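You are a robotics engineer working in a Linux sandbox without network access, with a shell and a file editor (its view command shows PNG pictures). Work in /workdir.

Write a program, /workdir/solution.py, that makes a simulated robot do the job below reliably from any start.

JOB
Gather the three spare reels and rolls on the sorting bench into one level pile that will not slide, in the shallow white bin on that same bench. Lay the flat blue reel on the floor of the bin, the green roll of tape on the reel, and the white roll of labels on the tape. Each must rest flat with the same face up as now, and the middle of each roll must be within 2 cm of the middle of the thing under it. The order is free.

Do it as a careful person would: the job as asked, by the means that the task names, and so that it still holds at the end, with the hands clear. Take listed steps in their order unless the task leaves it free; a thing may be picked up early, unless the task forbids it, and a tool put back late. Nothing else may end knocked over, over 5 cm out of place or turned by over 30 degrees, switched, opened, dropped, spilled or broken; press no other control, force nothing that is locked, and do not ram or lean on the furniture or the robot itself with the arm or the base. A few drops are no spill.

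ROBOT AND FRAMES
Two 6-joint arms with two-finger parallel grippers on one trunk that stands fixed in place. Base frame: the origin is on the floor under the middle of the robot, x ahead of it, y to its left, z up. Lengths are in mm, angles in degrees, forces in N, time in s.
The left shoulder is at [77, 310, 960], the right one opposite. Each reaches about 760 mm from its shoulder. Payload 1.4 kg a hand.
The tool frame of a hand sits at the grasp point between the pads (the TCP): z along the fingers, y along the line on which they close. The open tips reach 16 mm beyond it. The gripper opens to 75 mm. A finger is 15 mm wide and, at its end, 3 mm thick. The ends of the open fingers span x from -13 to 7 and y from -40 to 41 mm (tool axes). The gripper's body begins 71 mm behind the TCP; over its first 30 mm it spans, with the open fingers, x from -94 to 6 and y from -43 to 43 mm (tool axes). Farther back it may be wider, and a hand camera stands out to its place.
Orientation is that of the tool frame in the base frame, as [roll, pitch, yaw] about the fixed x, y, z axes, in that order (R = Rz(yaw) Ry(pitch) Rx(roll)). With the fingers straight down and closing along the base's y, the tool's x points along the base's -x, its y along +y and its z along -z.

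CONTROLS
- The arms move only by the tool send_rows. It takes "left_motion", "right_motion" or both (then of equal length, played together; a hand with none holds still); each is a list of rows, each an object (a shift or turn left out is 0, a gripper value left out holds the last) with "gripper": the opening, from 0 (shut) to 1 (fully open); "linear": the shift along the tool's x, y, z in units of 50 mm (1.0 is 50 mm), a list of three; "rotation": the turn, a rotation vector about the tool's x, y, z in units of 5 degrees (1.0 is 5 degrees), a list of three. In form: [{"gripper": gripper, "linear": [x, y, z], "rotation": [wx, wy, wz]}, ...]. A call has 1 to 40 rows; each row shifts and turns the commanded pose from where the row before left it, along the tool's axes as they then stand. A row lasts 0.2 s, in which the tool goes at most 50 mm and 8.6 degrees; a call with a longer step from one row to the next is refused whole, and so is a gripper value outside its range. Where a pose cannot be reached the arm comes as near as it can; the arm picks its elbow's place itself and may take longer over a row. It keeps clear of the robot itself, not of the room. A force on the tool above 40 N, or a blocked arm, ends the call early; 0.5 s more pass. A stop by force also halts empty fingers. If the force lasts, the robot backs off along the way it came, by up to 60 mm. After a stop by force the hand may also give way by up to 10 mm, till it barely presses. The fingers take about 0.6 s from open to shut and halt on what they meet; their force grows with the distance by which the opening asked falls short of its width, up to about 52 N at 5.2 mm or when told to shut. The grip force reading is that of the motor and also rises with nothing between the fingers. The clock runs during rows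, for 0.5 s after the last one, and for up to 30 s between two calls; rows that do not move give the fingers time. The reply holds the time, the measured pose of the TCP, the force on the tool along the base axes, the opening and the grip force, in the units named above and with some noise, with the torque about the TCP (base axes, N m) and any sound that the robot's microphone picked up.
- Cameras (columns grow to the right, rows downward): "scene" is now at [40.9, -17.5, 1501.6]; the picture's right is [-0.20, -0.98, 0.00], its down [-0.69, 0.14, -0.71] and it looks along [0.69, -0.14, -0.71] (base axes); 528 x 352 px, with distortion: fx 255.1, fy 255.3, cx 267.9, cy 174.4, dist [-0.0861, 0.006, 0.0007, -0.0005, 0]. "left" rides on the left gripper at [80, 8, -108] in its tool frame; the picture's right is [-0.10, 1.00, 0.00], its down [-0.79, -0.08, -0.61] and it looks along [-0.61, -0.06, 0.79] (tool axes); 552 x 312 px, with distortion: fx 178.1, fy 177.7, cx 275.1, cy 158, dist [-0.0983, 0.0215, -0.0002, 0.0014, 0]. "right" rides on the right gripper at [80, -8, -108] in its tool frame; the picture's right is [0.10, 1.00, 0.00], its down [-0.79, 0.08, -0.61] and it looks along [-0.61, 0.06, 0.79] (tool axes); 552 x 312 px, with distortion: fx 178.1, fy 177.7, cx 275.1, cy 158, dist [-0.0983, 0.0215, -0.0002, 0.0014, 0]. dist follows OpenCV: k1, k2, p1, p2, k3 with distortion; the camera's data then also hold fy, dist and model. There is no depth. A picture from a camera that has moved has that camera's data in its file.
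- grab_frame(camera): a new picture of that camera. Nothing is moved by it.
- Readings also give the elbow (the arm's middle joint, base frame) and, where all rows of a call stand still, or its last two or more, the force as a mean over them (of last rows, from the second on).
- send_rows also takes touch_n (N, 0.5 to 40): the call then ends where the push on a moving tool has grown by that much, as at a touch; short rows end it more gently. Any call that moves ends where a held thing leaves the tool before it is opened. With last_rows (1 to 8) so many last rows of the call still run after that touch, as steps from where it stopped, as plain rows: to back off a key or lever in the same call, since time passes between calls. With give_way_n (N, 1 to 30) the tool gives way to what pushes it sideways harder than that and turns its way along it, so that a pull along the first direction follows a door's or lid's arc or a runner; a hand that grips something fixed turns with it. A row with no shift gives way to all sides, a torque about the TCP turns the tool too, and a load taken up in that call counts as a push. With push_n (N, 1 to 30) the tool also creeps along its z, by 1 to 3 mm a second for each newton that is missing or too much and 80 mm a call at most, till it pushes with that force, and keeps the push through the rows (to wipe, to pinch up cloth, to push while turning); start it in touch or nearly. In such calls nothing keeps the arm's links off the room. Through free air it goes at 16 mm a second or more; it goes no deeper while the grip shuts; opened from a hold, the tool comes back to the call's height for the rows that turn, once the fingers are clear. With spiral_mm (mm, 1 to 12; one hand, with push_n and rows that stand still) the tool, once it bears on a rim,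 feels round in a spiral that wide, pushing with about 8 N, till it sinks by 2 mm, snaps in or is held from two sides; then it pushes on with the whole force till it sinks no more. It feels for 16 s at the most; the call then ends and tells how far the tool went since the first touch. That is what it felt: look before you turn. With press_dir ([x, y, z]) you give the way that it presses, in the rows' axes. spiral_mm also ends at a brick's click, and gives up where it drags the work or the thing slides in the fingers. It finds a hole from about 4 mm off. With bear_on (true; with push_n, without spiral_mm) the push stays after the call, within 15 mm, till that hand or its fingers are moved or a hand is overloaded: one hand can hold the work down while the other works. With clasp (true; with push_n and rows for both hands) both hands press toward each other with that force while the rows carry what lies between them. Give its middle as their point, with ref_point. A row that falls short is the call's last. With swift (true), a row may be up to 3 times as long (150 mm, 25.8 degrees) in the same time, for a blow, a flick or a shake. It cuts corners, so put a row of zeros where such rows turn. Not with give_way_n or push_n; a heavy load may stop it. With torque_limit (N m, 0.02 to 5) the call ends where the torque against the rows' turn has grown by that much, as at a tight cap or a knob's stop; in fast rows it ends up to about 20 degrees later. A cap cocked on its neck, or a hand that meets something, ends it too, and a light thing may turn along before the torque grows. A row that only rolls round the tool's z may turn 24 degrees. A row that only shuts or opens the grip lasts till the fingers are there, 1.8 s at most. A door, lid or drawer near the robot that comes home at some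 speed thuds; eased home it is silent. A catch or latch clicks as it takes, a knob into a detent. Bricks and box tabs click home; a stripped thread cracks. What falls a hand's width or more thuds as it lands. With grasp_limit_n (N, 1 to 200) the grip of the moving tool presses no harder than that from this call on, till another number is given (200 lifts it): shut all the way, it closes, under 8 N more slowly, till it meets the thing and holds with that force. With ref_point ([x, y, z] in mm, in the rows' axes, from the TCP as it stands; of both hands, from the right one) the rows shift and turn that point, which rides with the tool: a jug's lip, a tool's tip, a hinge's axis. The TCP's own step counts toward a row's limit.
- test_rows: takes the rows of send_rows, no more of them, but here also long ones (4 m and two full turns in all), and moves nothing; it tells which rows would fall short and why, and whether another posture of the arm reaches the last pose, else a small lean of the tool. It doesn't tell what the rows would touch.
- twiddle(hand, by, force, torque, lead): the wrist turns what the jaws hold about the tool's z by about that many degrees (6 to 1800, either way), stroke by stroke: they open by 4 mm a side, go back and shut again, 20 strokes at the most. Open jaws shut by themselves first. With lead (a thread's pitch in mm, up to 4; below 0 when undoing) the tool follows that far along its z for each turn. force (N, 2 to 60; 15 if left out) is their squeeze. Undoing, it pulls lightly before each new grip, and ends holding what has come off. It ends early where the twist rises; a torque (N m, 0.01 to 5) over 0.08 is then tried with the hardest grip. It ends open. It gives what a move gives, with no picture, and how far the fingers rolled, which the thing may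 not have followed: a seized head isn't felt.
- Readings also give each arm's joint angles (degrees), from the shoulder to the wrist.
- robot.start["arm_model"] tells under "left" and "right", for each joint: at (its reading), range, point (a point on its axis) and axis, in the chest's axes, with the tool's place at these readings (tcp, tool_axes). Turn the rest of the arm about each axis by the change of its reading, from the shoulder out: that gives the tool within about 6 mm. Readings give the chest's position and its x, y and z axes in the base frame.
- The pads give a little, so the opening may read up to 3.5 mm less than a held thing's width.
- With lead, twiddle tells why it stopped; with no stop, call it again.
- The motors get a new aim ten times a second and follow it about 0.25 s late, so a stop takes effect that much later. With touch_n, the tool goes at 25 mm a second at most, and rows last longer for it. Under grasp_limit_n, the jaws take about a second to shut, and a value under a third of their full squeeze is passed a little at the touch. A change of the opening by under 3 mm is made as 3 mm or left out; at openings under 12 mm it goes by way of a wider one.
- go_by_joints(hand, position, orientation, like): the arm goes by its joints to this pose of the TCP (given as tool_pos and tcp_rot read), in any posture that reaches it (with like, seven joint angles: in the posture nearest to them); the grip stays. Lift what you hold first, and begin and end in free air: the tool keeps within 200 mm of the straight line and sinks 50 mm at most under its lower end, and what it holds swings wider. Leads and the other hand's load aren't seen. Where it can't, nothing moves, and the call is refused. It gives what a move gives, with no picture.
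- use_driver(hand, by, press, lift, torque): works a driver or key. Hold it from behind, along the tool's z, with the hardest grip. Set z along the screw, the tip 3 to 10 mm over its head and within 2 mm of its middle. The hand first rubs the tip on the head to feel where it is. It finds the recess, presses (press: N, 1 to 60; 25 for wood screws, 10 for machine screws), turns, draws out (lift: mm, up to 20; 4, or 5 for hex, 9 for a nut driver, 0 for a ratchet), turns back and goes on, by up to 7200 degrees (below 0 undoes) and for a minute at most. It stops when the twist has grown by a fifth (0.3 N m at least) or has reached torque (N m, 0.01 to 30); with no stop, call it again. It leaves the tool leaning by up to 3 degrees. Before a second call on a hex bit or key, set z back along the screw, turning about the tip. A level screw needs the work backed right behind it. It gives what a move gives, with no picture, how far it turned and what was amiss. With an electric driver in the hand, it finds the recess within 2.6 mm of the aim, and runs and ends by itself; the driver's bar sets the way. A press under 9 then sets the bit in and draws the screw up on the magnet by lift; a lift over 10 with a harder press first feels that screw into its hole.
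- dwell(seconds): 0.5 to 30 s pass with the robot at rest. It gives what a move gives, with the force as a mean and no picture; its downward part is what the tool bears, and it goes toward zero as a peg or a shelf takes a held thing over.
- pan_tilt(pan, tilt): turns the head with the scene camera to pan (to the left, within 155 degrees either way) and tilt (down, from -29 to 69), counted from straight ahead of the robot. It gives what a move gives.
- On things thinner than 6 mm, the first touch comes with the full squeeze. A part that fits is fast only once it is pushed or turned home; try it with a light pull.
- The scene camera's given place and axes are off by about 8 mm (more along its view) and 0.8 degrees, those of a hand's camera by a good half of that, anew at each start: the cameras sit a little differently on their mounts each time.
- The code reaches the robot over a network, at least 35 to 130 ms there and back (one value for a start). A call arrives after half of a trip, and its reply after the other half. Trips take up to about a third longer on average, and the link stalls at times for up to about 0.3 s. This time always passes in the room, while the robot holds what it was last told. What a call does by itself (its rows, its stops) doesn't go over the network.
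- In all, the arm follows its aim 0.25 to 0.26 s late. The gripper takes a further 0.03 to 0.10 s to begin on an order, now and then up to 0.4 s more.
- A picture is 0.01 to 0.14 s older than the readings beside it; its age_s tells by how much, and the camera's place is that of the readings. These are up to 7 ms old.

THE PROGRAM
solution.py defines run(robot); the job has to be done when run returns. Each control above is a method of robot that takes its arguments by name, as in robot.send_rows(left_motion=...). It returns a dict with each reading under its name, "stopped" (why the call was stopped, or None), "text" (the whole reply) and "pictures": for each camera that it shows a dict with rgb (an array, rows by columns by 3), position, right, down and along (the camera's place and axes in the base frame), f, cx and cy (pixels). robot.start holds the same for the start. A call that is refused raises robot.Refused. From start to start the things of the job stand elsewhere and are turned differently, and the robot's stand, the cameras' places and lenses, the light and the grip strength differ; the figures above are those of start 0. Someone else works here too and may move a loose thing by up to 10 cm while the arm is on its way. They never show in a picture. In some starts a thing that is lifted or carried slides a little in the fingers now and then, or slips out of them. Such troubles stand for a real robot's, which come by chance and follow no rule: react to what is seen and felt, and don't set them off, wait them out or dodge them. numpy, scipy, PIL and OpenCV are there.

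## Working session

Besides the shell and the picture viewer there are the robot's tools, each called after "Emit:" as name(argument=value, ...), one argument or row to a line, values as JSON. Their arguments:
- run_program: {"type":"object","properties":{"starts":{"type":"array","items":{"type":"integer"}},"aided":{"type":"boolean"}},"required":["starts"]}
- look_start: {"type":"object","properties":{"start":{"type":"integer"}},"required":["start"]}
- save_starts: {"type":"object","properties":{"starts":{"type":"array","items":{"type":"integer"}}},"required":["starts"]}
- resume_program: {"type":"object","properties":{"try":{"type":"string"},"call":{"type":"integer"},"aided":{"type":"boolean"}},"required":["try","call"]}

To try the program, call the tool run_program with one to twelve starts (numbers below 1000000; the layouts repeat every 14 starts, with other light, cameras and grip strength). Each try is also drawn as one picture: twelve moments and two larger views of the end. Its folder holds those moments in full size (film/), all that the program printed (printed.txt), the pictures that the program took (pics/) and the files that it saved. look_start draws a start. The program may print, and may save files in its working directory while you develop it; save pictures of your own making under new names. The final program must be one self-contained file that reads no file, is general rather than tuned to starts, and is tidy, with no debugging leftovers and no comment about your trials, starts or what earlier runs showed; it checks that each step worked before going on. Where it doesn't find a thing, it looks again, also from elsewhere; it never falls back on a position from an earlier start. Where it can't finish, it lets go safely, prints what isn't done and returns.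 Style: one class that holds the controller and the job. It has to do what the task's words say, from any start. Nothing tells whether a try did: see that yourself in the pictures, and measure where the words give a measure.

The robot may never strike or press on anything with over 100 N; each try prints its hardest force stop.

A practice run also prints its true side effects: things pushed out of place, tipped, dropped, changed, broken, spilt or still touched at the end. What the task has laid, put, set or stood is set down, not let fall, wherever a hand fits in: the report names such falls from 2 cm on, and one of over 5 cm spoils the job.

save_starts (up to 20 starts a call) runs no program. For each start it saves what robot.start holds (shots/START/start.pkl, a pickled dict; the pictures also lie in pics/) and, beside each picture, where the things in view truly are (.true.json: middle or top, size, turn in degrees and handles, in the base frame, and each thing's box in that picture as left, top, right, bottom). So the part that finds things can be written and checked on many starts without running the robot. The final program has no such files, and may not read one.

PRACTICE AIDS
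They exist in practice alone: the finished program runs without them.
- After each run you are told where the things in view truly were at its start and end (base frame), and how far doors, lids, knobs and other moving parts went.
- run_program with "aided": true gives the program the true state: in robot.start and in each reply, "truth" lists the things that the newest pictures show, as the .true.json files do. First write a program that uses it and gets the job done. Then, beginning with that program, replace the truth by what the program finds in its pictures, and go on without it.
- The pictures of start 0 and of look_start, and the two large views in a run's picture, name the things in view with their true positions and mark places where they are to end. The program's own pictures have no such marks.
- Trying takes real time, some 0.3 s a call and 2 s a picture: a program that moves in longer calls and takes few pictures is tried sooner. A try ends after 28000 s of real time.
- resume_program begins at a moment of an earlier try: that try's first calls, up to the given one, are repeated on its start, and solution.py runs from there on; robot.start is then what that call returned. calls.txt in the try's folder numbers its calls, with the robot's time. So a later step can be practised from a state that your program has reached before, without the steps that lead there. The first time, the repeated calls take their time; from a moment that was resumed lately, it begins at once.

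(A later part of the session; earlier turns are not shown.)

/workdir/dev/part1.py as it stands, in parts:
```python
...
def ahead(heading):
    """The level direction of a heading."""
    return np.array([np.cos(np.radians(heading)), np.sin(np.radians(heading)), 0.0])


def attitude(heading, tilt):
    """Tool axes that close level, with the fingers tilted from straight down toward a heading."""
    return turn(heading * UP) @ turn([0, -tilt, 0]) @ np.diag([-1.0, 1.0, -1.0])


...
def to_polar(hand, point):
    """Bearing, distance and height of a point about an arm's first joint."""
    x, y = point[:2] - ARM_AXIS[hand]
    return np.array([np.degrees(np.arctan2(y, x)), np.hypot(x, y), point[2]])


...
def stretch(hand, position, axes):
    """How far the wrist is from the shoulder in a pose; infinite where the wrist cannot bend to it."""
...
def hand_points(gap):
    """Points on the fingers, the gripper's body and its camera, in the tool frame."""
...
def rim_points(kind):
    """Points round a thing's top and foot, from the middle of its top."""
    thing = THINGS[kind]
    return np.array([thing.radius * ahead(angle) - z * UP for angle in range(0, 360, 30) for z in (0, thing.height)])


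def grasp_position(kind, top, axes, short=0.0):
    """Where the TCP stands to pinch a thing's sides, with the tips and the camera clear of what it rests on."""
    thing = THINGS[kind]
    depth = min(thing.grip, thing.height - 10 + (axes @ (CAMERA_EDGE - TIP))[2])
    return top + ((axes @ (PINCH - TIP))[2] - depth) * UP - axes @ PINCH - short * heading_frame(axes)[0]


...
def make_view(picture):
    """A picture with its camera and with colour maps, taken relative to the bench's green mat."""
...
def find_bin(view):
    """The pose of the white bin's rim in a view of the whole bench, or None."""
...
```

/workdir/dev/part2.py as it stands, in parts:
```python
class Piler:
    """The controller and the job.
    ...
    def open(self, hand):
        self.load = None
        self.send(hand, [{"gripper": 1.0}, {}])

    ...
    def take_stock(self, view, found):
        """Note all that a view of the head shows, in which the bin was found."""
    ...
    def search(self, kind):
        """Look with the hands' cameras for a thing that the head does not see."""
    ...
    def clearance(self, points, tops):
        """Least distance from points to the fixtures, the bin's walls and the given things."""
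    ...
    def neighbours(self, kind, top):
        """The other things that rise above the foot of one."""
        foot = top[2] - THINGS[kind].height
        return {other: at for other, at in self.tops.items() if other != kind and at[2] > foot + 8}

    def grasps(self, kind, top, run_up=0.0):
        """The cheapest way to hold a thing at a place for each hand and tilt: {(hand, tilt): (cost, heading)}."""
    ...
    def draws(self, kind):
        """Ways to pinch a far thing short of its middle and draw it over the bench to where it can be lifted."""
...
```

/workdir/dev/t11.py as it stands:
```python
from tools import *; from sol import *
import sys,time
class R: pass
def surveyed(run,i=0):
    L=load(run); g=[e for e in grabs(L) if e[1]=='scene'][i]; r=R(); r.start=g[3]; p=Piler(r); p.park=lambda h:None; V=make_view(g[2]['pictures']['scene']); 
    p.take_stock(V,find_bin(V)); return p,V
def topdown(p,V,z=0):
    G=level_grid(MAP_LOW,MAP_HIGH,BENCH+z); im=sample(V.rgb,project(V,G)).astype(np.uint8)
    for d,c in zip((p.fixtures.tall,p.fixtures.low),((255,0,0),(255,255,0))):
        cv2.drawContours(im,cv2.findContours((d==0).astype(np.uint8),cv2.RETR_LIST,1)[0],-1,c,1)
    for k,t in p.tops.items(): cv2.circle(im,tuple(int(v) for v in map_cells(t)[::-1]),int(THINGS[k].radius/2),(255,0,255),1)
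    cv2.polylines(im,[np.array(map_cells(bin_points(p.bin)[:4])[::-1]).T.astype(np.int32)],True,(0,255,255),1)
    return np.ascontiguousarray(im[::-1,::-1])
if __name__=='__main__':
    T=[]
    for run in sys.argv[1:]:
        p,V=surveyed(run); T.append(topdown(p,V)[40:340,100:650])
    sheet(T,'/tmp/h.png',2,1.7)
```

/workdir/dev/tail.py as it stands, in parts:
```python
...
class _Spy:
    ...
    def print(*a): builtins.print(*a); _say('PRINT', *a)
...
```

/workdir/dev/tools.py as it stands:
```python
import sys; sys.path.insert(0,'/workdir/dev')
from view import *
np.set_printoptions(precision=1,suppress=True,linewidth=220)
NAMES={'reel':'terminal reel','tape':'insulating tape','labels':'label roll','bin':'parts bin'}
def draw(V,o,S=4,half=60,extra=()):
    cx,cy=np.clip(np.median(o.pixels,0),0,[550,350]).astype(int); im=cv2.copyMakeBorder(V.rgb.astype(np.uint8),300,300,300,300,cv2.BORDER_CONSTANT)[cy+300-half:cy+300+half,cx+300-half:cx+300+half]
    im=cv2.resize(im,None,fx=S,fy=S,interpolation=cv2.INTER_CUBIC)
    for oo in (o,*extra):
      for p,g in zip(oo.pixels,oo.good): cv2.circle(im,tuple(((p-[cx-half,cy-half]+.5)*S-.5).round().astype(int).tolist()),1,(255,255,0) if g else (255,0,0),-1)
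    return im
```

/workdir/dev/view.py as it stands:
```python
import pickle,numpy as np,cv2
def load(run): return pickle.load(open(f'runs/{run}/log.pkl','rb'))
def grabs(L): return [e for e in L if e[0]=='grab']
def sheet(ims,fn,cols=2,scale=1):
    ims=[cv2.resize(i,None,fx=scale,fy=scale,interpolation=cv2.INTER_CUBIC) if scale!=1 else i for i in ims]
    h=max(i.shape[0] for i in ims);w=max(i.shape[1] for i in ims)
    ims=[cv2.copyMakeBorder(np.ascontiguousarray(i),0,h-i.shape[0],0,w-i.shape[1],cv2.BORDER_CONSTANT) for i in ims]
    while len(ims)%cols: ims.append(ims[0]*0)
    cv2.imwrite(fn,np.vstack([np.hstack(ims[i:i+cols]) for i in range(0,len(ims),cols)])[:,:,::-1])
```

Emit:
run_program(
  starts=[1008,1009,1010,1011,1012,1013,1014,1015,1016,1017,1020,1021],
)

```text
start 1008: the program ran to its end; ended at 171 s after 142 calls; force stops 0; side effects: none; picture: runs/018_start1008/film.png
truly, at the start (base frame, mm): terminal reel middle [592.0, 223.0, 831.0], turned -177.0 degrees; parts bin middle [630.0, -104.0, 845.0], turned 89.0 degrees; insulating tape middle [411.0, -25.0, 829.0], turned 152.0 degrees; label roll middle [601.0, -285.0, 842.0], turned -18.0 degrees; pinion motor middle [538.0, 446.0, 841.0], turned 158.0 degrees; pinion motor middle [542.0, 493.0, 841.0], turned 64.0 degrees; pinion motor middle [542.0, 402.0, 841.0], turned 57.0 degrees; pinion motor middle [543.0, 354.0, 841.0], turned 27.0 degrees; pinion motor middle [538.0, 309.0, 841.0], turned 166.0 degrees; pinion motor middle [588.0, 446.0, 841.0], turned 46.0 degrees; pinion motor middle [589.0, 490.0, 841.0], turned -58.0 degrees; pinion motor middle [586.0, 401.0, 841.0], turned 131.0 degrees; pinion motor middle [587.0, 355.0, 841.0], turned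 96.0 degrees; pinion motor middle [589.0, 308.0, 841.0], turned 27.0 degrees; parts tray middle [610.0, 400.0, 828.0], turned -90.0 degrees; pinion motor middle [633.0, 448.0, 841.0], turned 117.0 degrees
truly, at the end (base frame, mm): terminal reel middle [631.0, -104.0, 835.0], turned 83.0 degrees; parts bin middle [630.0, -104.0, 845.0], turned 89.0 degrees; insulating tape middle [631.0, -106.0, 855.0], turned 133.0 degrees; label roll middle [637.0, -103.0, 887.0], turned -1.0 degrees
The pile is in the white bin.

start 1009: the program ran to its end; ended at 76 s after 61 calls; force stops 0; side effects: none; picture: runs/018_start1009/film.png
truly, at the start (base frame, mm): terminal reel middle [739.0, 194.0, 831.0], turned 111.0 degrees; parts bin middle [510.0, -44.0, 845.0], turned 14.0 degrees; insulating tape middle [480.0, 179.0, 829.0], turned 87.0 degrees; label roll middle [637.0, -314.0, 842.0], turned -129.0 degrees; pinion motor middle [492.0, 493.0, 841.0], turned 64.0 degrees; pinion motor middle [488.0, 446.0, 841.0], turned 158.0 degrees; pinion motor middle [492.0, 402.0, 841.0], turned 57.0 degrees; pinion motor middle [493.0, 354.0, 841.0], turned 27.0 degrees; pinion motor middle [539.0, 490.0, 841.0], turned -58.0 degrees; pinion motor middle [538.0, 446.0, 841.0], turned 46.0 degrees; pinion motor middle [488.0, 309.0, 841.0], turned 166.0 degrees; pinion motor middle [536.0, 401.0, 841.0], turned 131.0 degrees; pinion motor middle [537.0, 355.0, 841.0], turned 96.0 degrees; parts tray middle [560.0, 400.0, 828.0], turned -90.0 degrees; pinion motor middle [582.0, 491.0, 841.0], turned -145.0 degrees; pinion motor middle [583.0, 448.0, 841.0], turned 117.0 degrees
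truly, at the end (base frame, mm): terminal reel middle [715.0, 266.0, 831.0], turned 111.0 degrees; parts bin middle [510.0, -44.0, 845.0], turned 14.0 degrees; insulating tape middle [480.0, 179.0, 829.0], turned 87.0 degrees; label roll middle [637.0, -314.0, 842.0], turned -129.0 degrees; pinion motor middle [492.0, 493.0, 841.0], turned 64.0 degrees; pinion motor middle [488.0, 446.0, 841.0], turned 158.0 degrees; pinion motor middle [492.0, 402.0, 841.0], turned 57.0 degrees
Trouble: the blue reel is not where it was.
Trouble: the blue reel cannot be brought to its place.
Trouble: the blue reel cannot be brought to its place.
Trouble: the blue reel cannot be brought to its place.
Trouble: the blue reel cannot be brought to its place.
Trouble: the blue reel cannot be brought to its place.
Trouble: the blue reel cannot be brought to its place.
Trouble: the blue reel cannot be brought to its place.
Trouble: the blue reel cannot be brought to its place.
Trouble: the blue reel cannot be brought to its place.
Trouble: the blue reel cannot be brought to its place.
Trouble: the blue reel cannot be brought to its place.
Not piled in the white bin: blue reel, green tape, white label roll.

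start 1010: the program ran to its end; ended at 161 s after 137 calls; force stops 0; side effects: none; picture: runs/018_start1010/film.png
truly, at the start (base frame, mm): terminal reel middle [591.0, 182.0, 831.0], turned 53.0 degrees; parts bin middle [542.0, -112.0, 845.0], turned 174.0 degrees; insulating tape middle [366.0, 207.0, 829.0], turned -92.0 degrees; label roll middle [632.0, -273.0, 842.0], turned -91.0 degrees; pinion motor middle [488.0, 309.0, 841.0], turned 166.0 degrees; pinion motor middle [493.0, 354.0, 841.0], turned 27.0 degrees; pinion motor middle [539.0, 308.0, 841.0], turned 27.0 degrees; pinion motor middle [492.0, 402.0, 841.0], turned 57.0 degrees; pinion motor middle [537.0, 355.0, 841.0], turned 96.0 degrees; pinion motor middle [582.0, 307.0, 841.0], turned -103.0 degrees; pinion motor middle [488.0, 446.0, 841.0], turned 158.0 degrees; pinion motor middle [536.0, 401.0, 841.0], turned 131.0 degrees; pinion motor middle [583.0, 353.0, 841.0], turned -122.0 degrees; parts tray middle [560.0, 400.0, 828.0], turned -90.0 degrees; pinion motor middle [538.0, 446.0, 841.0], turned 46.0 degrees; pinion motor middle [628.0, 306.0, 841.0], turned -103.0 degrees
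truly, at the end (base frame, mm): terminal reel middle [542.0, -119.0, 835.0], turned 38.0 degrees; parts bin middle [542.0, -112.0, 845.0], turned 173.0 degrees; insulating tape middle [544.0, -117.0, 855.0], turned -101.0 degrees; label roll middle [545.0, -116.0, 887.0], turned -72.0 degrees; pinion motor middle [492.0, 493.0, 841.0], turned 64.0 degrees; pinion motor middle [488.0, 446.0, 841.0], turned 158.0 degrees; pinion motor middle [492.0, 402.0, 841.0], turned 57.0 degrees; pinion motor middle [539.0, 490.0, 841.0], turned -58.0 degrees; pinion motor middle [493.0, 354.0, 841.0], turned 27.0 degrees; pinion motor middle [538.0, 446.0, 841.0], turned 46.0 degrees
The pile is in the white bin.

start 1011: the program ran to its end; ended at 139 s after 118 calls; force stops 0; side effects: none; picture: runs/018_start1011/film.png
truly, at the start (base frame, mm): terminal reel middle [488.0, -4.0, 831.0], turned -117.0 degrees; parts bin middle [581.0, -182.0, 845.0], turned -99.0 degrees; insulating tape middle [438.0, -113.0, 829.0], turned 101.0 degrees; label roll middle [410.0, -402.0, 842.0], turned 126.0 degrees; pinion motor middle [543.0, 304.0, 841.0], turned 27.0 degrees; pinion motor middle [538.0, 259.0, 841.0], turned 166.0 degrees; pinion motor middle [542.0, 352.0, 841.0], turned 57.0 degrees; pinion motor middle [538.0, 396.0, 841.0], turned 158.0 degrees; pinion motor middle [542.0, 443.0, 841.0], turned 64.0 degrees; pinion motor middle [587.0, 305.0, 841.0], turned 96.0 degrees; pinion motor middle [586.0, 351.0, 841.0], turned 131.0 degrees; pinion motor middle [589.0, 258.0, 841.0], turned 27.0 degrees; pinion motor middle [588.0, 396.0, 841.0], turned 46.0 degrees; pinion motor middle [589.0, 440.0, 841.0], turned -58.0 degrees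; parts tray middle [610.0, 350.0, 828.0], turned -90.0 degrees; pinion motor middle [633.0, 303.0, 841.0], turned -122.0 degrees
truly, at the end (base frame, mm): terminal reel middle [581.0, -187.0, 835.0], turned -139.0 degrees; parts bin middle [581.0, -182.0, 845.0], turned -99.0 degrees; insulating tape middle [582.0, -187.0, 855.0], turned 87.0 degrees; label roll middle [582.0, -187.0, 887.0], turned 153.0 degrees
Trouble: the white label roll slipped out of the fingers.
The pile is in the white bin.

start 1012: the program ran to its end; ended at 133 s after 99 calls; force stops 0; side effects: none; picture: runs/018_start1012/film.png
truly, at the start (base frame, mm): terminal reel middle [566.0, 121.0, 831.0], turned -88.0 degrees; parts bin middle [465.0, -99.0, 845.0], turned 177.0 degrees; insulating tape middle [446.0, 260.0, 829.0], turned 75.0 degrees; label roll middle [467.0, -287.0, 842.0], turned -46.0 degrees; pinion motor middle [538.0, 359.0, 841.0], turned 166.0 degrees; pinion motor middle [543.0, 404.0, 841.0], turned 27.0 degrees; pinion motor middle [589.0, 358.0, 841.0], turned 27.0 degrees; pinion motor middle [542.0, 452.0, 841.0], turned 57.0 degrees; pinion motor middle [587.0, 405.0, 841.0], turned 96.0 degrees; pinion motor middle [632.0, 357.0, 841.0], turned -103.0 degrees; pinion motor middle [586.0, 451.0, 841.0], turned 131.0 degrees
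truly, at the end (base frame, mm): terminal reel middle [463.0, -96.0, 835.0], turned -139.0 degrees; parts bin middle [465.0, -99.0, 845.0], turned 177.0 degrees; insulating tape middle [464.0, -98.0, 855.0], turned 31.0 degrees; label roll middle [466.0, -96.0, 887.0], turned -3.0 degrees; pinion motor middle [542.0, 543.0, 841.0], turned 64.0 degrees; pinion motor middle [538.0, 496.0, 841.0], turned 158.0 degrees
The pile is in the white bin.

start 1013: the program ran to its end; ended at 134 s after 101 calls; force stops 0; side effects: none; picture: runs/018_start1013/film.png
truly, at the start (base frame, mm): terminal reel middle [572.0, 94.0, 831.0], turned 153.0 degrees; parts bin middle [439.0, -76.0, 845.0], turned -158.0 degrees; insulating tape middle [409.0, 255.0, 829.0], turned 109.0 degrees; label roll middle [357.0, -270.0, 842.0], turned -152.0 degrees; pinion motor middle [488.0, 359.0, 841.0], turned 166.0 degrees; pinion motor middle [493.0, 404.0, 841.0], turned 27.0 degrees; pinion motor middle [539.0, 358.0, 841.0], turned 27.0 degrees; pinion motor middle [537.0, 405.0, 841.0], turned 96.0 degrees; pinion motor middle [492.0, 452.0, 841.0], turned 57.0 degrees; pinion motor middle [582.0, 357.0, 841.0], turned -103.0 degrees; pinion motor middle [536.0, 451.0, 841.0], turned 131.0 degrees; pinion motor middle [583.0, 403.0, 841.0], turned -122.0 degrees; pinion motor middle [488.0, 496.0, 841.0], turned 158.0 degrees; pinion motor middle [628.0, 356.0, 841.0], turned -103.0 degrees; parts tray middle [560.0, 450.0, 828.0], turned -90.0 degrees
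truly, at the end (base frame, mm): terminal reel middle [433.0, -71.0, 835.0], turned 135.0 degrees; parts bin middle [439.0, -76.0, 845.0], turned -158.0 degrees; insulating tape middle [430.0, -74.0, 855.0], turned 65.0 degrees; label roll middle [428.0, -73.0, 887.0], turned -122.0 degrees; pinion motor middle [492.0, 543.0, 841.0], turned 64.0 degrees; pinion motor middle [488.0, 496.0, 841.0], turned 158.0 degrees; pinion motor middle [492.0, 452.0, 841.0], turned 57.0 degrees; pinion motor middle [493.0, 404.0, 841.0], turned 27.0 degrees; pinion motor middle [539.0, 540.0, 841.0], turned -58.0 degrees
The pile is in the white bin.

start 1014: the program ran to its end; ended at 152 s after 116 calls; force stops 0; side effects: none; picture: runs/018_start1014/film.png
truly, at the start (base frame, mm): terminal reel middle [554.0, 192.0, 831.0], turned -55.0 degrees; parts bin middle [512.0, -42.0, 845.0], turned 86.0 degrees; insulating tape middle [439.0, 234.0, 829.0], turned 50.0 degrees; label roll middle [501.0, -193.0, 842.0], turned -85.0 degrees; sealed motor can carton middle [630.0, -450.0, 885.0], turned -92.0 degrees; pinion motor middle [538.0, 459.0, 841.0], turned 166.0 degrees; pinion motor middle [543.0, 504.0, 841.0], turned 27.0 degrees; pinion motor middle [542.0, 552.0, 841.0], turned 57.0 degrees; pinion motor middle [538.0, 596.0, 841.0], turned 158.0 degrees; pinion motor middle [542.0, 643.0, 841.0], turned 64.0 degrees; pinion motor middle [587.0, 505.0, 841.0], turned 96.0 degrees; pinion motor middle [586.0, 551.0, 841.0], turned 131.0 degrees; pinion motor middle [589.0, 458.0, 841.0], turned 27.0 degrees; pinion motor middle [588.0, 596.0, 841.0], turned 46.0 degrees; pinion motor middle [589.0, 640.0, 841.0], turned -58.0 degrees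; parts tray middle [610.0, 550.0, 828.0], turned -90.0 degrees
truly, at the end (base frame, mm): terminal reel middle [507.0, -43.0, 835.0], turned -71.0 degrees; parts bin middle [512.0, -42.0, 845.0], turned 86.0 degrees; insulating tape middle [512.0, -44.0, 855.0], turned 19.0 degrees; label roll middle [507.0, -43.0, 887.0], turned 27.0 degrees; pinion motor middle [538.0, 596.0, 841.0], turned 158.0 degrees; pinion motor middle [542.0, 552.0, 841.0], turned 57.0 degrees; pinion motor middle [543.0, 504.0, 841.0], turned 27.0 degrees
Trouble: the blue reel slipped out of the fingers.
The pile is in the white bin.

start 1015: the program ran to its end; ended at 155 s after 131 calls; force stops 0; side effects: none; picture: runs/018_start1015/film.png
truly, at the start (base frame, mm): terminal reel middle [637.0, 141.0, 831.0], turned -173.0 degrees; parts bin middle [522.0, -117.0, 845.0], turned 170.0 degrees; insulating tape middle [406.0, 42.0, 829.0], turned 91.0 degrees; label roll middle [450.0, -262.0, 842.0], turned 101.0 degrees; pinion motor middle [542.0, 452.0, 841.0], turned 57.0 degrees; pinion motor middle [538.0, 496.0, 841.0], turned 158.0 degrees; pinion motor middle [543.0, 404.0, 841.0], turned 27.0 degrees; pinion motor middle [538.0, 359.0, 841.0], turned 166.0 degrees; pinion motor middle [542.0, 543.0, 841.0], turned 64.0 degrees; pinion motor middle [586.0, 451.0, 841.0], turned 131.0 degrees; pinion motor middle [587.0, 405.0, 841.0], turned 96.0 degrees; pinion motor middle [588.0, 496.0, 841.0], turned 46.0 degrees; pinion motor middle [589.0, 358.0, 841.0], turned 27.0 degrees; pinion motor middle [589.0, 540.0, 841.0], turned -58.0 degrees; parts tray middle [610.0, 450.0, 828.0], turned -90.0 degrees; pinion motor middle [634.0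, 451.0, 841.0], turned 80.0 degrees
truly, at the end (base frame, mm): terminal reel middle [519.0, -123.0, 835.0], turned 169.0 degrees; parts bin middle [522.0, -117.0, 845.0], turned 170.0 degrees; insulating tape middle [516.0, -125.0, 855.0], turned 98.0 degrees; label roll middle [511.0, -128.0, 887.0], turned 117.0 degrees; pinion motor middle [542.0, 543.0, 841.0], turned 64.0 degrees; pinion motor middle [538.0, 496.0, 841.0], turned 158.0 degrees; pinion motor middle [542.0, 452.0, 841.0], turned 57.0 degrees
The pile is in the white bin.

start 1016: the program ran to its end; ended at 139 s after 103 calls; force stops 0; side effects: none; picture: runs/018_start1016/film.png
truly, at the start (base frame, mm): terminal reel middle [531.0, 89.0, 831.0], turned -37.0 degrees; parts bin middle [465.0, -74.0, 845.0], turned -159.0 degrees; insulating tape middle [366.0, 188.0, 829.0], turned -10.0 degrees; label roll middle [536.0, -320.0, 842.0], turned 144.0 degrees; pinion motor middle [438.0, 259.0, 841.0], turned 166.0 degrees; pinion motor middle [443.0, 304.0, 841.0], turned 27.0 degrees; pinion motor middle [489.0, 258.0, 841.0], turned 27.0 degrees; pinion motor middle [487.0, 305.0, 841.0], turned 96.0 degrees; pinion motor middle [442.0, 352.0, 841.0], turned 57.0 degrees; pinion motor middle [532.0, 257.0, 841.0], turned -103.0 degrees; pinion motor middle [486.0, 351.0, 841.0], turned 131.0 degrees; pinion motor middle [533.0, 303.0, 841.0], turned -122.0 degrees; pinion motor middle [438.0, 396.0, 841.0], turned 158.0 degrees; pinion motor middle [578.0, 256.0, 841.0], turned -103.0 degrees; parts tray middle [510.0, 350.0, 828.0], turned -90.0 degrees; pinion motor middle [534.0, 351.0, 841.0], turned 80.0 degrees
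truly, at the end (base frame, mm): terminal reel middle [461.0, -73.0, 835.0], turned -96.0 degrees; parts bin middle [465.0, -74.0, 845.0], turned -159.0 degrees; insulating tape middle [463.0, -77.0, 855.0], turned -34.0 degrees; label roll middle [465.0, -74.0, 887.0], turned -151.0 degrees; pinion motor middle [442.0, 443.0, 841.0], turned 64.0 degrees; pinion motor middle [438.0, 396.0, 841.0], turned 158.0 degrees; pinion motor middle [442.0, 352.0, 841.0], turned 57.0 degrees; pinion motor middle [489.0, 440.0, 841.0], turned -58.0 degrees; sealed motor can carton middle [530.0, -650.0, 885.0], turned -92.0 degrees; pinion motor middle [488.0, 396.0, 841.0], turned 46.0 degrees; pinion motor middle [443.0, 304.0, 841.0], turned 27.0 degrees
Trouble: the blue reel is not where it was.
The pile is in the white bin.

start 1017: the program ran to its end; ended at 151 s after 136 calls; force stops 0; side effects: none; picture: runs/018_start1017/film.png
truly, at the start (base frame, mm): terminal reel middle [542.0, 120.0, 831.0], turned 22.0 degrees; parts bin middle [540.0, -163.0, 845.0], turned -84.0 degrees; insulating tape middle [500.0, 6.0, 829.0], turned -11.0 degrees; label roll middle [396.0, -167.0, 842.0], turned 93.0 degrees; pinion motor middle [538.0, 446.0, 841.0], turned 158.0 degrees; pinion motor middle [542.0, 402.0, 841.0], turned 57.0 degrees; pinion motor middle [542.0, 493.0, 841.0], turned 64.0 degrees; pinion motor middle [543.0, 354.0, 841.0], turned 27.0 degrees; pinion motor middle [538.0, 309.0, 841.0], turned 166.0 degrees; pinion motor middle [588.0, 446.0, 841.0], turned 46.0 degrees; pinion motor middle [586.0, 401.0, 841.0], turned 131.0 degrees; pinion motor middle [589.0, 490.0, 841.0], turned -58.0 degrees; pinion motor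 middle [587.0, 355.0, 841.0], turned 96.0 degrees; pinion motor middle [589.0, 308.0, 841.0], turned 27.0 degrees; parts tray middle [610.0, 400.0, 828.0], turned -90.0 degrees; pinion motor middle [633.0, 448.0, 841.0], turned 117.0 degrees
truly, at the end (base frame, mm): terminal reel middle [534.0, -170.0, 835.0], turned -12.0 degrees; parts bin middle [540.0, -163.0, 845.0], turned -84.0 degrees; insulating tape middle [537.0, -171.0, 855.0], turned 0.0 degrees; label roll middle [534.0, -172.0, 887.0], turned 86.0 degrees; pinion motor middle [542.0, 493.0, 841.0], turned 64.0 degrees; pinion motor middle [538.0, 446.0, 841.0], turned 158.0 degrees
The pile is in the white bin.

start 1020: the program ran to its end; ended at 170 s after 132 calls; force stops 0; side effects: none; picture: runs/018_start1020/film.png
truly, at the start (base frame, mm): terminal reel middle [637.0, 158.0, 831.0], turned 85.0 degrees; parts bin middle [486.0, -83.0, 845.0], turned -90.0 degrees; insulating tape middle [422.0, 179.0, 829.0], turned -129.0 degrees; label roll middle [396.0, -345.0, 842.0], turned 166.0 degrees; pinion motor middle [538.0, 446.0, 841.0], turned 158.0 degrees; pinion motor middle [542.0, 493.0, 841.0], turned 64.0 degrees; pinion motor middle [542.0, 402.0, 841.0], turned 57.0 degrees; pinion motor middle [543.0, 354.0, 841.0], turned 27.0 degrees; pinion motor middle [538.0, 309.0, 841.0], turned 166.0 degrees; pinion motor middle [588.0, 446.0, 841.0], turned 46.0 degrees; pinion motor middle [589.0, 490.0, 841.0], turned -58.0 degrees; pinion motor middle [586.0, 401.0, 841.0], turned 131.0 degrees; pinion motor middle [587.0, 355.0, 841.0], turned 96.0 degrees; parts tray middle [610.0, 400.0, 828.0], turned -90.0 degrees; pinion motor middle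 [589.0, 308.0, 841.0], turned 27.0 degrees; pinion motor middle [632.0, 491.0, 841.0], turned -145.0 degrees
truly, at the end (base frame, mm): terminal reel middle [480.0, -86.0, 835.0], turned 87.0 degrees; parts bin middle [486.0, -83.0, 845.0], turned -90.0 degrees; insulating tape middle [485.0, -89.0, 855.0], turned -107.0 degrees; label roll middle [481.0, -90.0, 887.0], turned -151.0 degrees; pinion motor middle [542.0, 493.0, 841.0], turned 64.0 degrees
Trouble: the green tape is not where it was.
Trouble: the white label roll slipped out of the fingers.
The pile is in the white bin.

start 1021: the program ran to its end; ended at 199 s after 156 calls; force stops 0; side effects: none; picture: runs/018_start1021/film.png
truly, at the start (base frame, mm): terminal reel middle [560.0, 200.0, 831.0], turned -111.0 degrees; parts bin middle [646.0, -60.0, 845.0], turned 91.0 degrees; insulating tape middle [513.0, -31.0, 829.0], turned -50.0 degrees; label roll middle [661.0, -332.0, 842.0], turned -71.0 degrees; pinion motor middle [538.0, 446.0, 841.0], turned 158.0 degrees; pinion motor middle [542.0, 493.0, 841.0], turned 64.0 degrees; pinion motor middle [542.0, 402.0, 841.0], turned 57.0 degrees; pinion motor middle [543.0, 354.0, 841.0], turned 27.0 degrees; pinion motor middle [538.0, 309.0, 841.0], turned 166.0 degrees; pinion motor middle [588.0, 446.0, 841.0], turned 46.0 degrees; pinion motor middle [589.0, 490.0, 841.0], turned -58.0 degrees; pinion motor middle [586.0, 401.0, 841.0], turned 131.0 degrees; pinion motor middle [587.0, 355.0, 841.0], turned 96.0 degrees; pinion motor middle [589.0, 308.0, 841.0], turned 27.0 degrees; parts tray middle [610.0, 400.0, 828.0], turned -90.0 degrees; pinion motor middle [633.0, 448.0, 841.0], turned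 117.0 degrees
truly, at the end (base frame, mm): terminal reel middle [643.0, -63.0, 835.0], turned -156.0 degrees; parts bin middle [646.0, -60.0, 845.0], turned 91.0 degrees; insulating tape middle [646.0, -63.0, 855.0], turned -40.0 degrees; label roll middle [650.0, -58.0, 887.0], turned -2.0 degrees
Trouble: the green tape slipped out of the fingers.
The pile is in the white bin.
```

```bash
cd /workdir; ls runs/018_start1009/pics | tr '\n' ' '; cat runs/018_start1009/pics/$(ls runs/018_start1009/pics | grep scene.json | tail -1); cat > dev/t24.py <<'EOF'
from t11 import *
import json,glob
from PIL import Image
def picture(path):
    d=json.load(open(path[:-4]+'.json')); d['rgb']=np.array(Image.open(path).convert('RGB')); return d
def from_pic(path):
    r=R(); r.start={}; p=Piler(r); V=make_view(picture(path)); p.take_stock(V,find_bin(V)); return p,V
if __name__=='__main__':
    p,V=from_pic(sorted(glob.glob('runs/018_start1009/pics/*_scene.png'))[-1]); print(p.tops,p.bin.centre)
    sheet([topdown(p,V)[30:330,80:500]],'/tmp/h.png',1,2.4)
    print(p.grasps('reel',p.tops['reel'],22),p.draws('reel'))
EOF
python3 dev/t24.py
```

```text
000_left.json 000_left.png 000_right.json 000_right.png 000_scene.json 000_scene.png 005_scene.json 005_scene.png 008_left.json 008_left.png 010_left.json 010_left.png 012_left.json 012_left.png 014_left.json 014_left.png 020_left.json 020_left.png 023_left.json 023_left.png 028_left.json 028_left.png 038_left.json 038_left.png 040_left.json 040_left.png 042_left.json 042_left.png 049_scene.json 049_scene.png 051_scene.json 051_scene.png 053_scene.json 053_scene.png 055_scene.json 055_scene.png 057_scene.json 057_scene.png 059_scene.json 059_scene.png 061_scene.json 061_scene.png 063_scene.json 063_scene.png 065_scene.json 065_scene.png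 067_scene.json 067_scene.png 069_scene.json 069_scene.png {"position": [35.5, 0.1, 1491.1], "right": [0.001, -1.0, 0.0], "down": [-0.7885, -0.0008, -0.6151], "along": [0.6151, 0.0006, -0.7885], "f": 292.2, "cx": 267.9, "cy": 174.4, "fy": 292.5, "dist": [-0.0861, 0.006, 0.0007, -0.0005, 0], "model": "radial", "age_s": 0.03}{'reel': array([707. , 255.9, 842. ]), 'tape': array([473. , 171.3, 839. ]), 'labels': array([ 629.3, -320.5,  865. ])} [504.4 -51.  866.9]
{} []
```

View /tmp/h.png

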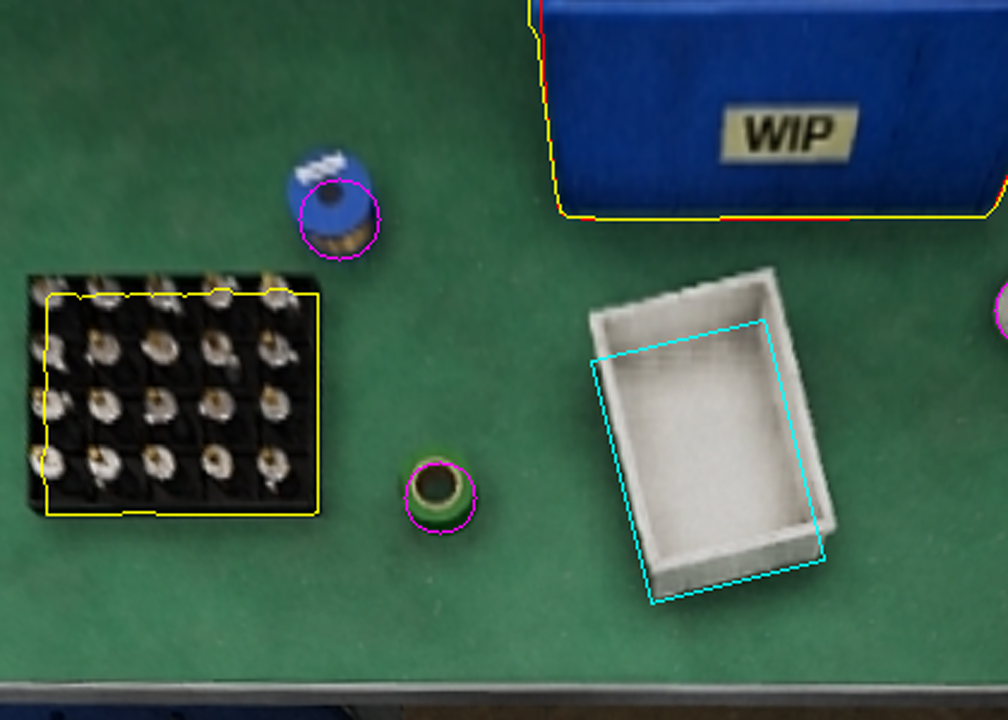

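```bash
cd /workdir; cut -c1-150 runs/018_start1009/calls.txt | head -52 | awk '{print substr($0,1,60)}' | paste - - ; python3 - <<'EOF'
import sys; sys.path.insert(0,'dev')
from tools import *
T=[e for e in load('012_start29') if e[0]=='grab'][-1][4]
for k in ('parts tray','pinion motor','tote box'): print(T[k])
EOF
```

```text
1 3.4 s send_rows	2 9.9 s send_rows
3 11.1 s pan_tilt	4 11.1 s grab_frame
5 18.3 s send_rows	6 18.4 s grab_frame
7 20.3 s send_rows	8 20.3 s grab_frame
9 21.8 s send_rows	10 21.8 s grab_frame
11 23.0 s send_rows	12 23.1 s grab_frame
13 24.1 s send_rows	14 25.0 s send_rows
15 26.0 s send_rows	16 26.9 s send_rows
17 27.0 s grab_frame	18 28.0 s send_rows
19 28.9 s send_rows	20 29.0 s grab_frame
21 30.2 s send_rows	22 31.1 s send_rows
23 32.3 s send_rows	24 32.3 s grab_frame
25 34.0 s send_rows	26 35.7 s send_rows
27 36.9 s send_rows	28 38.0 s send_rows
29 39.2 s send_rows	30 40.1 s send_rows
31 41.7 s send_rows	32 41.7 s grab_frame
33 43.6 s send_rows	34 43.7 s grab_frame
35 45.5 s send_rows	36 45.6 s grab_frame
37 48.0 s send_rows	38 49.0 s send_rows
39 53.9 s send_rows	40 55.0 s pan_tilt
41 55.0 s grab_frame	42 57.1 s pan_tilt
43 57.1 s grab_frame	44 59.2 s pan_tilt
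45 59.2 s grab_frame	46 61.3 s pan_tilt
47 61.3 s grab_frame	48 63.4 s pan_tilt
49 63.4 s grab_frame	50 65.5 s pan_tilt
51 65.5 s grab_frame	52 67.6 s pan_tilt
{'name': 'parts tray', 'centre': [560.0, 400.0, 828.0], 'size': [238.0, 192.0, 16.0], 'yaw': -90.0, 'tilt': 0, 'foot_top_z': [820.0, 836.0]}
{'name': 'pinion motor', 'centre': [492.0, 402.0, 841.0], 'size': [29.0, 25.0, 37.0], 'yaw': 57.0, 'tilt': 0, 'foot_top_z': [823.0, 860.0]}
{'name': 'tote box', 'centre': [850.0, -100.0, 890.0], 'size': [360.0, 260.0, 140.0], 'yaw': -90.0, 'tilt': 0, 'foot_top_z': [820.0, 960.0]}
```

```bash
cd /workdir; cat > dev/t25.py <<'EOF'
from t24 import *
p,V=from_pic(sorted(glob.glob('runs/018_start1009/pics/*_scene.png'))[-1]); p.drift['left']=np.array([8,10,0.])
top=p.tops['reel']; body=hand_points(75); others=p.neighbours('reel',top)
for short in (0,10,20):
  print('short',short)
  for swing in (0,10,15,20,25,30,35,40,45,60):
    s=''
    for tilt in (35,40,45,50,55):
        h=to_polar('left',top+p.drift['left'])[0]+swing; A=attitude(h,tilt); P=grasp_position('reel',top,A,short)
        span=p.stretch('left',P+p.drift['left'],A); pts=P+body@A.T
        s+=' | %4.0f r%3.0f %3.0f'%(span,p.clearance(pts,others),p.clearance(pts-22*ahead(h),others))
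    print('%3d'%swing,s)
for swing in (-15,-30,-45): print(swing, p.clearance(np.vstack(top+np.linspace(0,-45,6)[:,None,None]*ahead(-swing)+rim_points('reel')),others))
print(p.clearance(top+rim_points('reel'),others))
EOF
python3 dev/t25.py
```

```text
short 0
  0  |  inf r  7   7 |  516 r  0   0 |  495 r  0   0 |  476 r  0   0 |  458 r  0   0
 10  |  inf r 17   4 |  inf r 12   2 |  498 r  8   0 |  478 r  4   0 |  461 r  2   0
 15  |  inf r 14   3 |  inf r  9   2 |  500 r  3   0 |  481 r  0   0 |  465 r  1   0
 20  |  inf r 11   0 |  inf r  7   0 |  504 r  3   0 |  486 r  0   0 |  469 r  1   0
 25  |  inf r 10   0 |  inf r  7   0 |  510 r  3   0 |  492 r  0   0 |  476 r  1   0
 30  |  inf r 10   0 |  inf r  6   0 |  516 r  3   0 |  499 r  0   0 |  483 r  1   0
 35  |  inf r  9   2 |  inf r  6   2 |  inf r  3   3 |  507 r  0   3 |  492 r  1   4
 40  |  inf r  9   6 |  inf r  6   7 |  inf r  3   5 |  516 r  2   4 |  502 r  4   7
 45  |  inf r  8   9 |  inf r  7   7 |  inf r  6   7 |  inf r  6   9 |  514 r  6  10
 60  |  inf r 15  17 |  inf r 15  18 |  inf r 14  17 |  inf r 13  19 |  inf r 15  20
short 10
  0  |  inf r  7   2 |  506 r  0   0 |  485 r  0   0 |  466 r  0   0 |  448 r  0   0
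 10  |  inf r 10   0 |  508 r  6   0 |  488 r  3   0 |  469 r  0   0 |  451 r  1   0
 15  |  inf r  9   0 |  511 r  6   0 |  491 r  3   0 |  472 r  0   0 |  455 r  1   0
 20  |  inf r  9   0 |  515 r  6   0 |  496 r  3   0 |  477 r  0   0 |  460 r  1   0
 25  |  inf r  9   0 |  inf r  6   0 |  501 r  3   0 |  483 r  0   0 |  467 r  1   0
 30  |  inf r  6   0 |  inf r  4   2 |  508 r  2   2 |  491 r  0   2 |  475 r  0   0
 35  |  inf r  4   6 |  inf r  2   4 |  516 r  0   3 |  500 r  0   4 |  485 r  0   4
 40  |  inf r  2   7 |  inf r  2   7 |  inf r  2   8 |  510 r  4   8 |  496 r  4  10
 45  |  inf r  6  10 |  inf r  8  11 |  inf r  8  12 |  inf r  7  11 |  509 r  9  14
 60  |  inf r 14  18 |  inf r 14  19 |  inf r 14  22 |  inf r 17  23 |  inf r 18  22
short 20
  0  |  inf r  7   0 |  496 r  0   0 |  476 r  0   0 |  456 r  0   0 |  438 r  0   0
 10  |  inf r  6   0 |  499 r  4   0 |  478 r  2   0 |  459 r  0   0 |  442 r  0   0
 15  |  inf r  4   0 |  502 r  3   0 |  482 r  2   0 |  463 r  0   0 |  446 r  0   0
 20  |  inf r  2   0 |  506 r  0   0 |  487 r  0   0 |  468 r  0   0 |  452 r  0   0
 25  |  inf r  0   0 |  511 r  0   0 |  493 r  0   0 |  475 r  0   0 |  459 r  0   0
 30  |  inf r  0   0 |  inf r  0   0 |  500 r  0   2 |  483 r  0   2 |  468 r  0   3
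 35  |  inf r  0   6 |  inf r  2   6 |  509 r  2   5 |  493 r  3   4 |  478 r  3   6
 40  |  inf r  6   8 |  inf r  6   7 |  inf r  6   7 |  504 r  4   8 |  490 r  8   9
 45  |  inf r  9  10 |  inf r  7  11 |  inf r  8  13 |  inf r  9  13 |  504 r 10  15
 60  |  inf r 18  23 |  inf r 17  27 |  inf r 17  27 |  inf r 17  28 |  inf r 20  28
-15 2.0
-30 11.587599754333496
-45 24.381397247314453
32.0
```

```bash
cd /workdir; cat > dev/t26.py <<'EOF'
import re,glob,numpy as np
R=lambda p:min(np.hypot(p[0]-60,p[1]-s*300) for s in (1,-1))
rows=[];err=[]
for f in sorted(glob.glob('runs/0*/trace.txt')):
    L=open(f).read().split('\n'); last={}; held=set()
    for l in L:
        m=re.search(r'#\d+ t.*gap (\S+)',l)
        if m and float(m.group(1))<73: held={'reel','tape','labels'}
        if ' PIC ' in l:
            for k,v in re.findall(r'(reel|tape|labels|bin)\[(.*?)\]',l):
                p=np.array(v.split(),float)
                if k in last and k not in held and np.linalg.norm(p-last[k])>25: rows.append((f.split('/')[1],k,last[k][:2],p[:2]))
                last[k]=p; held.discard(k)
for r in rows: print(r[0],r[1],r[2],r[3],'d %.0f  r %.0f -> %.0f   from base %.0f -> %.0f'%(np.linalg.norm(r[3]-r[2]),R(r[2]),R(r[3]),np.linalg.norm(r[2]),np.linalg.norm(r[3])))
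EOF
python3 dev/t26.py | tail -32; cat > dev/t27.py <<'EOF'
from t11 import *
import glob
E=[]
for d in sorted(glob.glob('runs/0*/log.pkl')):
    run=d.split('/')[1]
    if run[:3] not in ('008','009','010','012','013','014','017'): continue
    try:
        g=[e for e in grabs(load(run)) if e[1]=='scene'][0]; V=make_view(g[2]['pictures']['scene']); b=find_bin(V)
        E.append(b.centre[:2]-np.array(g[4]['parts bin']['centre'][:2]))
    except Exception as e: pass
E=np.array(E); print(len(E),E.mean(0),E.std(0),E.min(0),E.max(0))
EOF
python3 dev/t27.py
```

```text
005_start3 bin [ 581. -182.] [ 528. -280.] d 111  r 534 -> 468   from base 609 -> 598
006_start0 reel [592. 223.] [540. 202.] d 56  r 538 -> 490   from base 633 -> 577
010_start1 tape [480. 179.] [417. 233.] d 83  r 437 -> 363   from base 512 -> 478
010_start15 bin [510. -44.] [544.  20.] d 72  r 518 -> 559   from base 512 -> 544
012_start14 reel [592. 223.] [495. 231.] d 97  r 538 -> 440   from base 633 -> 546
012_start17 reel [488.  -4.] [574.  24.] d 90  r 520 -> 583   from base 488 -> 575
013_start21 reel [637. 141.] [603. 221.] d 87  r 599 -> 549   from base 652 -> 642
013_start22 tape [366. 188.] [349. 254.] d 68  r 326 -> 293   from base 411 -> 432
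013_start23 tape [500.   6.] [594.   1.] d 94  r 529 -> 612   from base 500 -> 594
013_start25 reel [606.  63.] [638. 146.] d 89  r 595 -> 598   from base 609 -> 654
014_start6 tape [439. 234.] [426. 160.] d 75  r 385 -> 392   from base 497 -> 455
015_start0 reel [459. 140.] [533. 122.] d 76  r 430 -> 505   from base 480 -> 547
015_start6 reel [554. 192.] [614. 136.] d 82  r 506 -> 578   from base 586 -> 629
017_start3 tape [ 438. -113.] [ 440. -184.] d 71  r 422 -> 397   from base 452 -> 477
017_start8 reel [531.  89.] [469. 161.] d 95  r 516 -> 432   from base 538 -> 496
39 [-0.2  3.2] [7.4 7.5] [-14.8 -12. ] [16.4 15.8]
```

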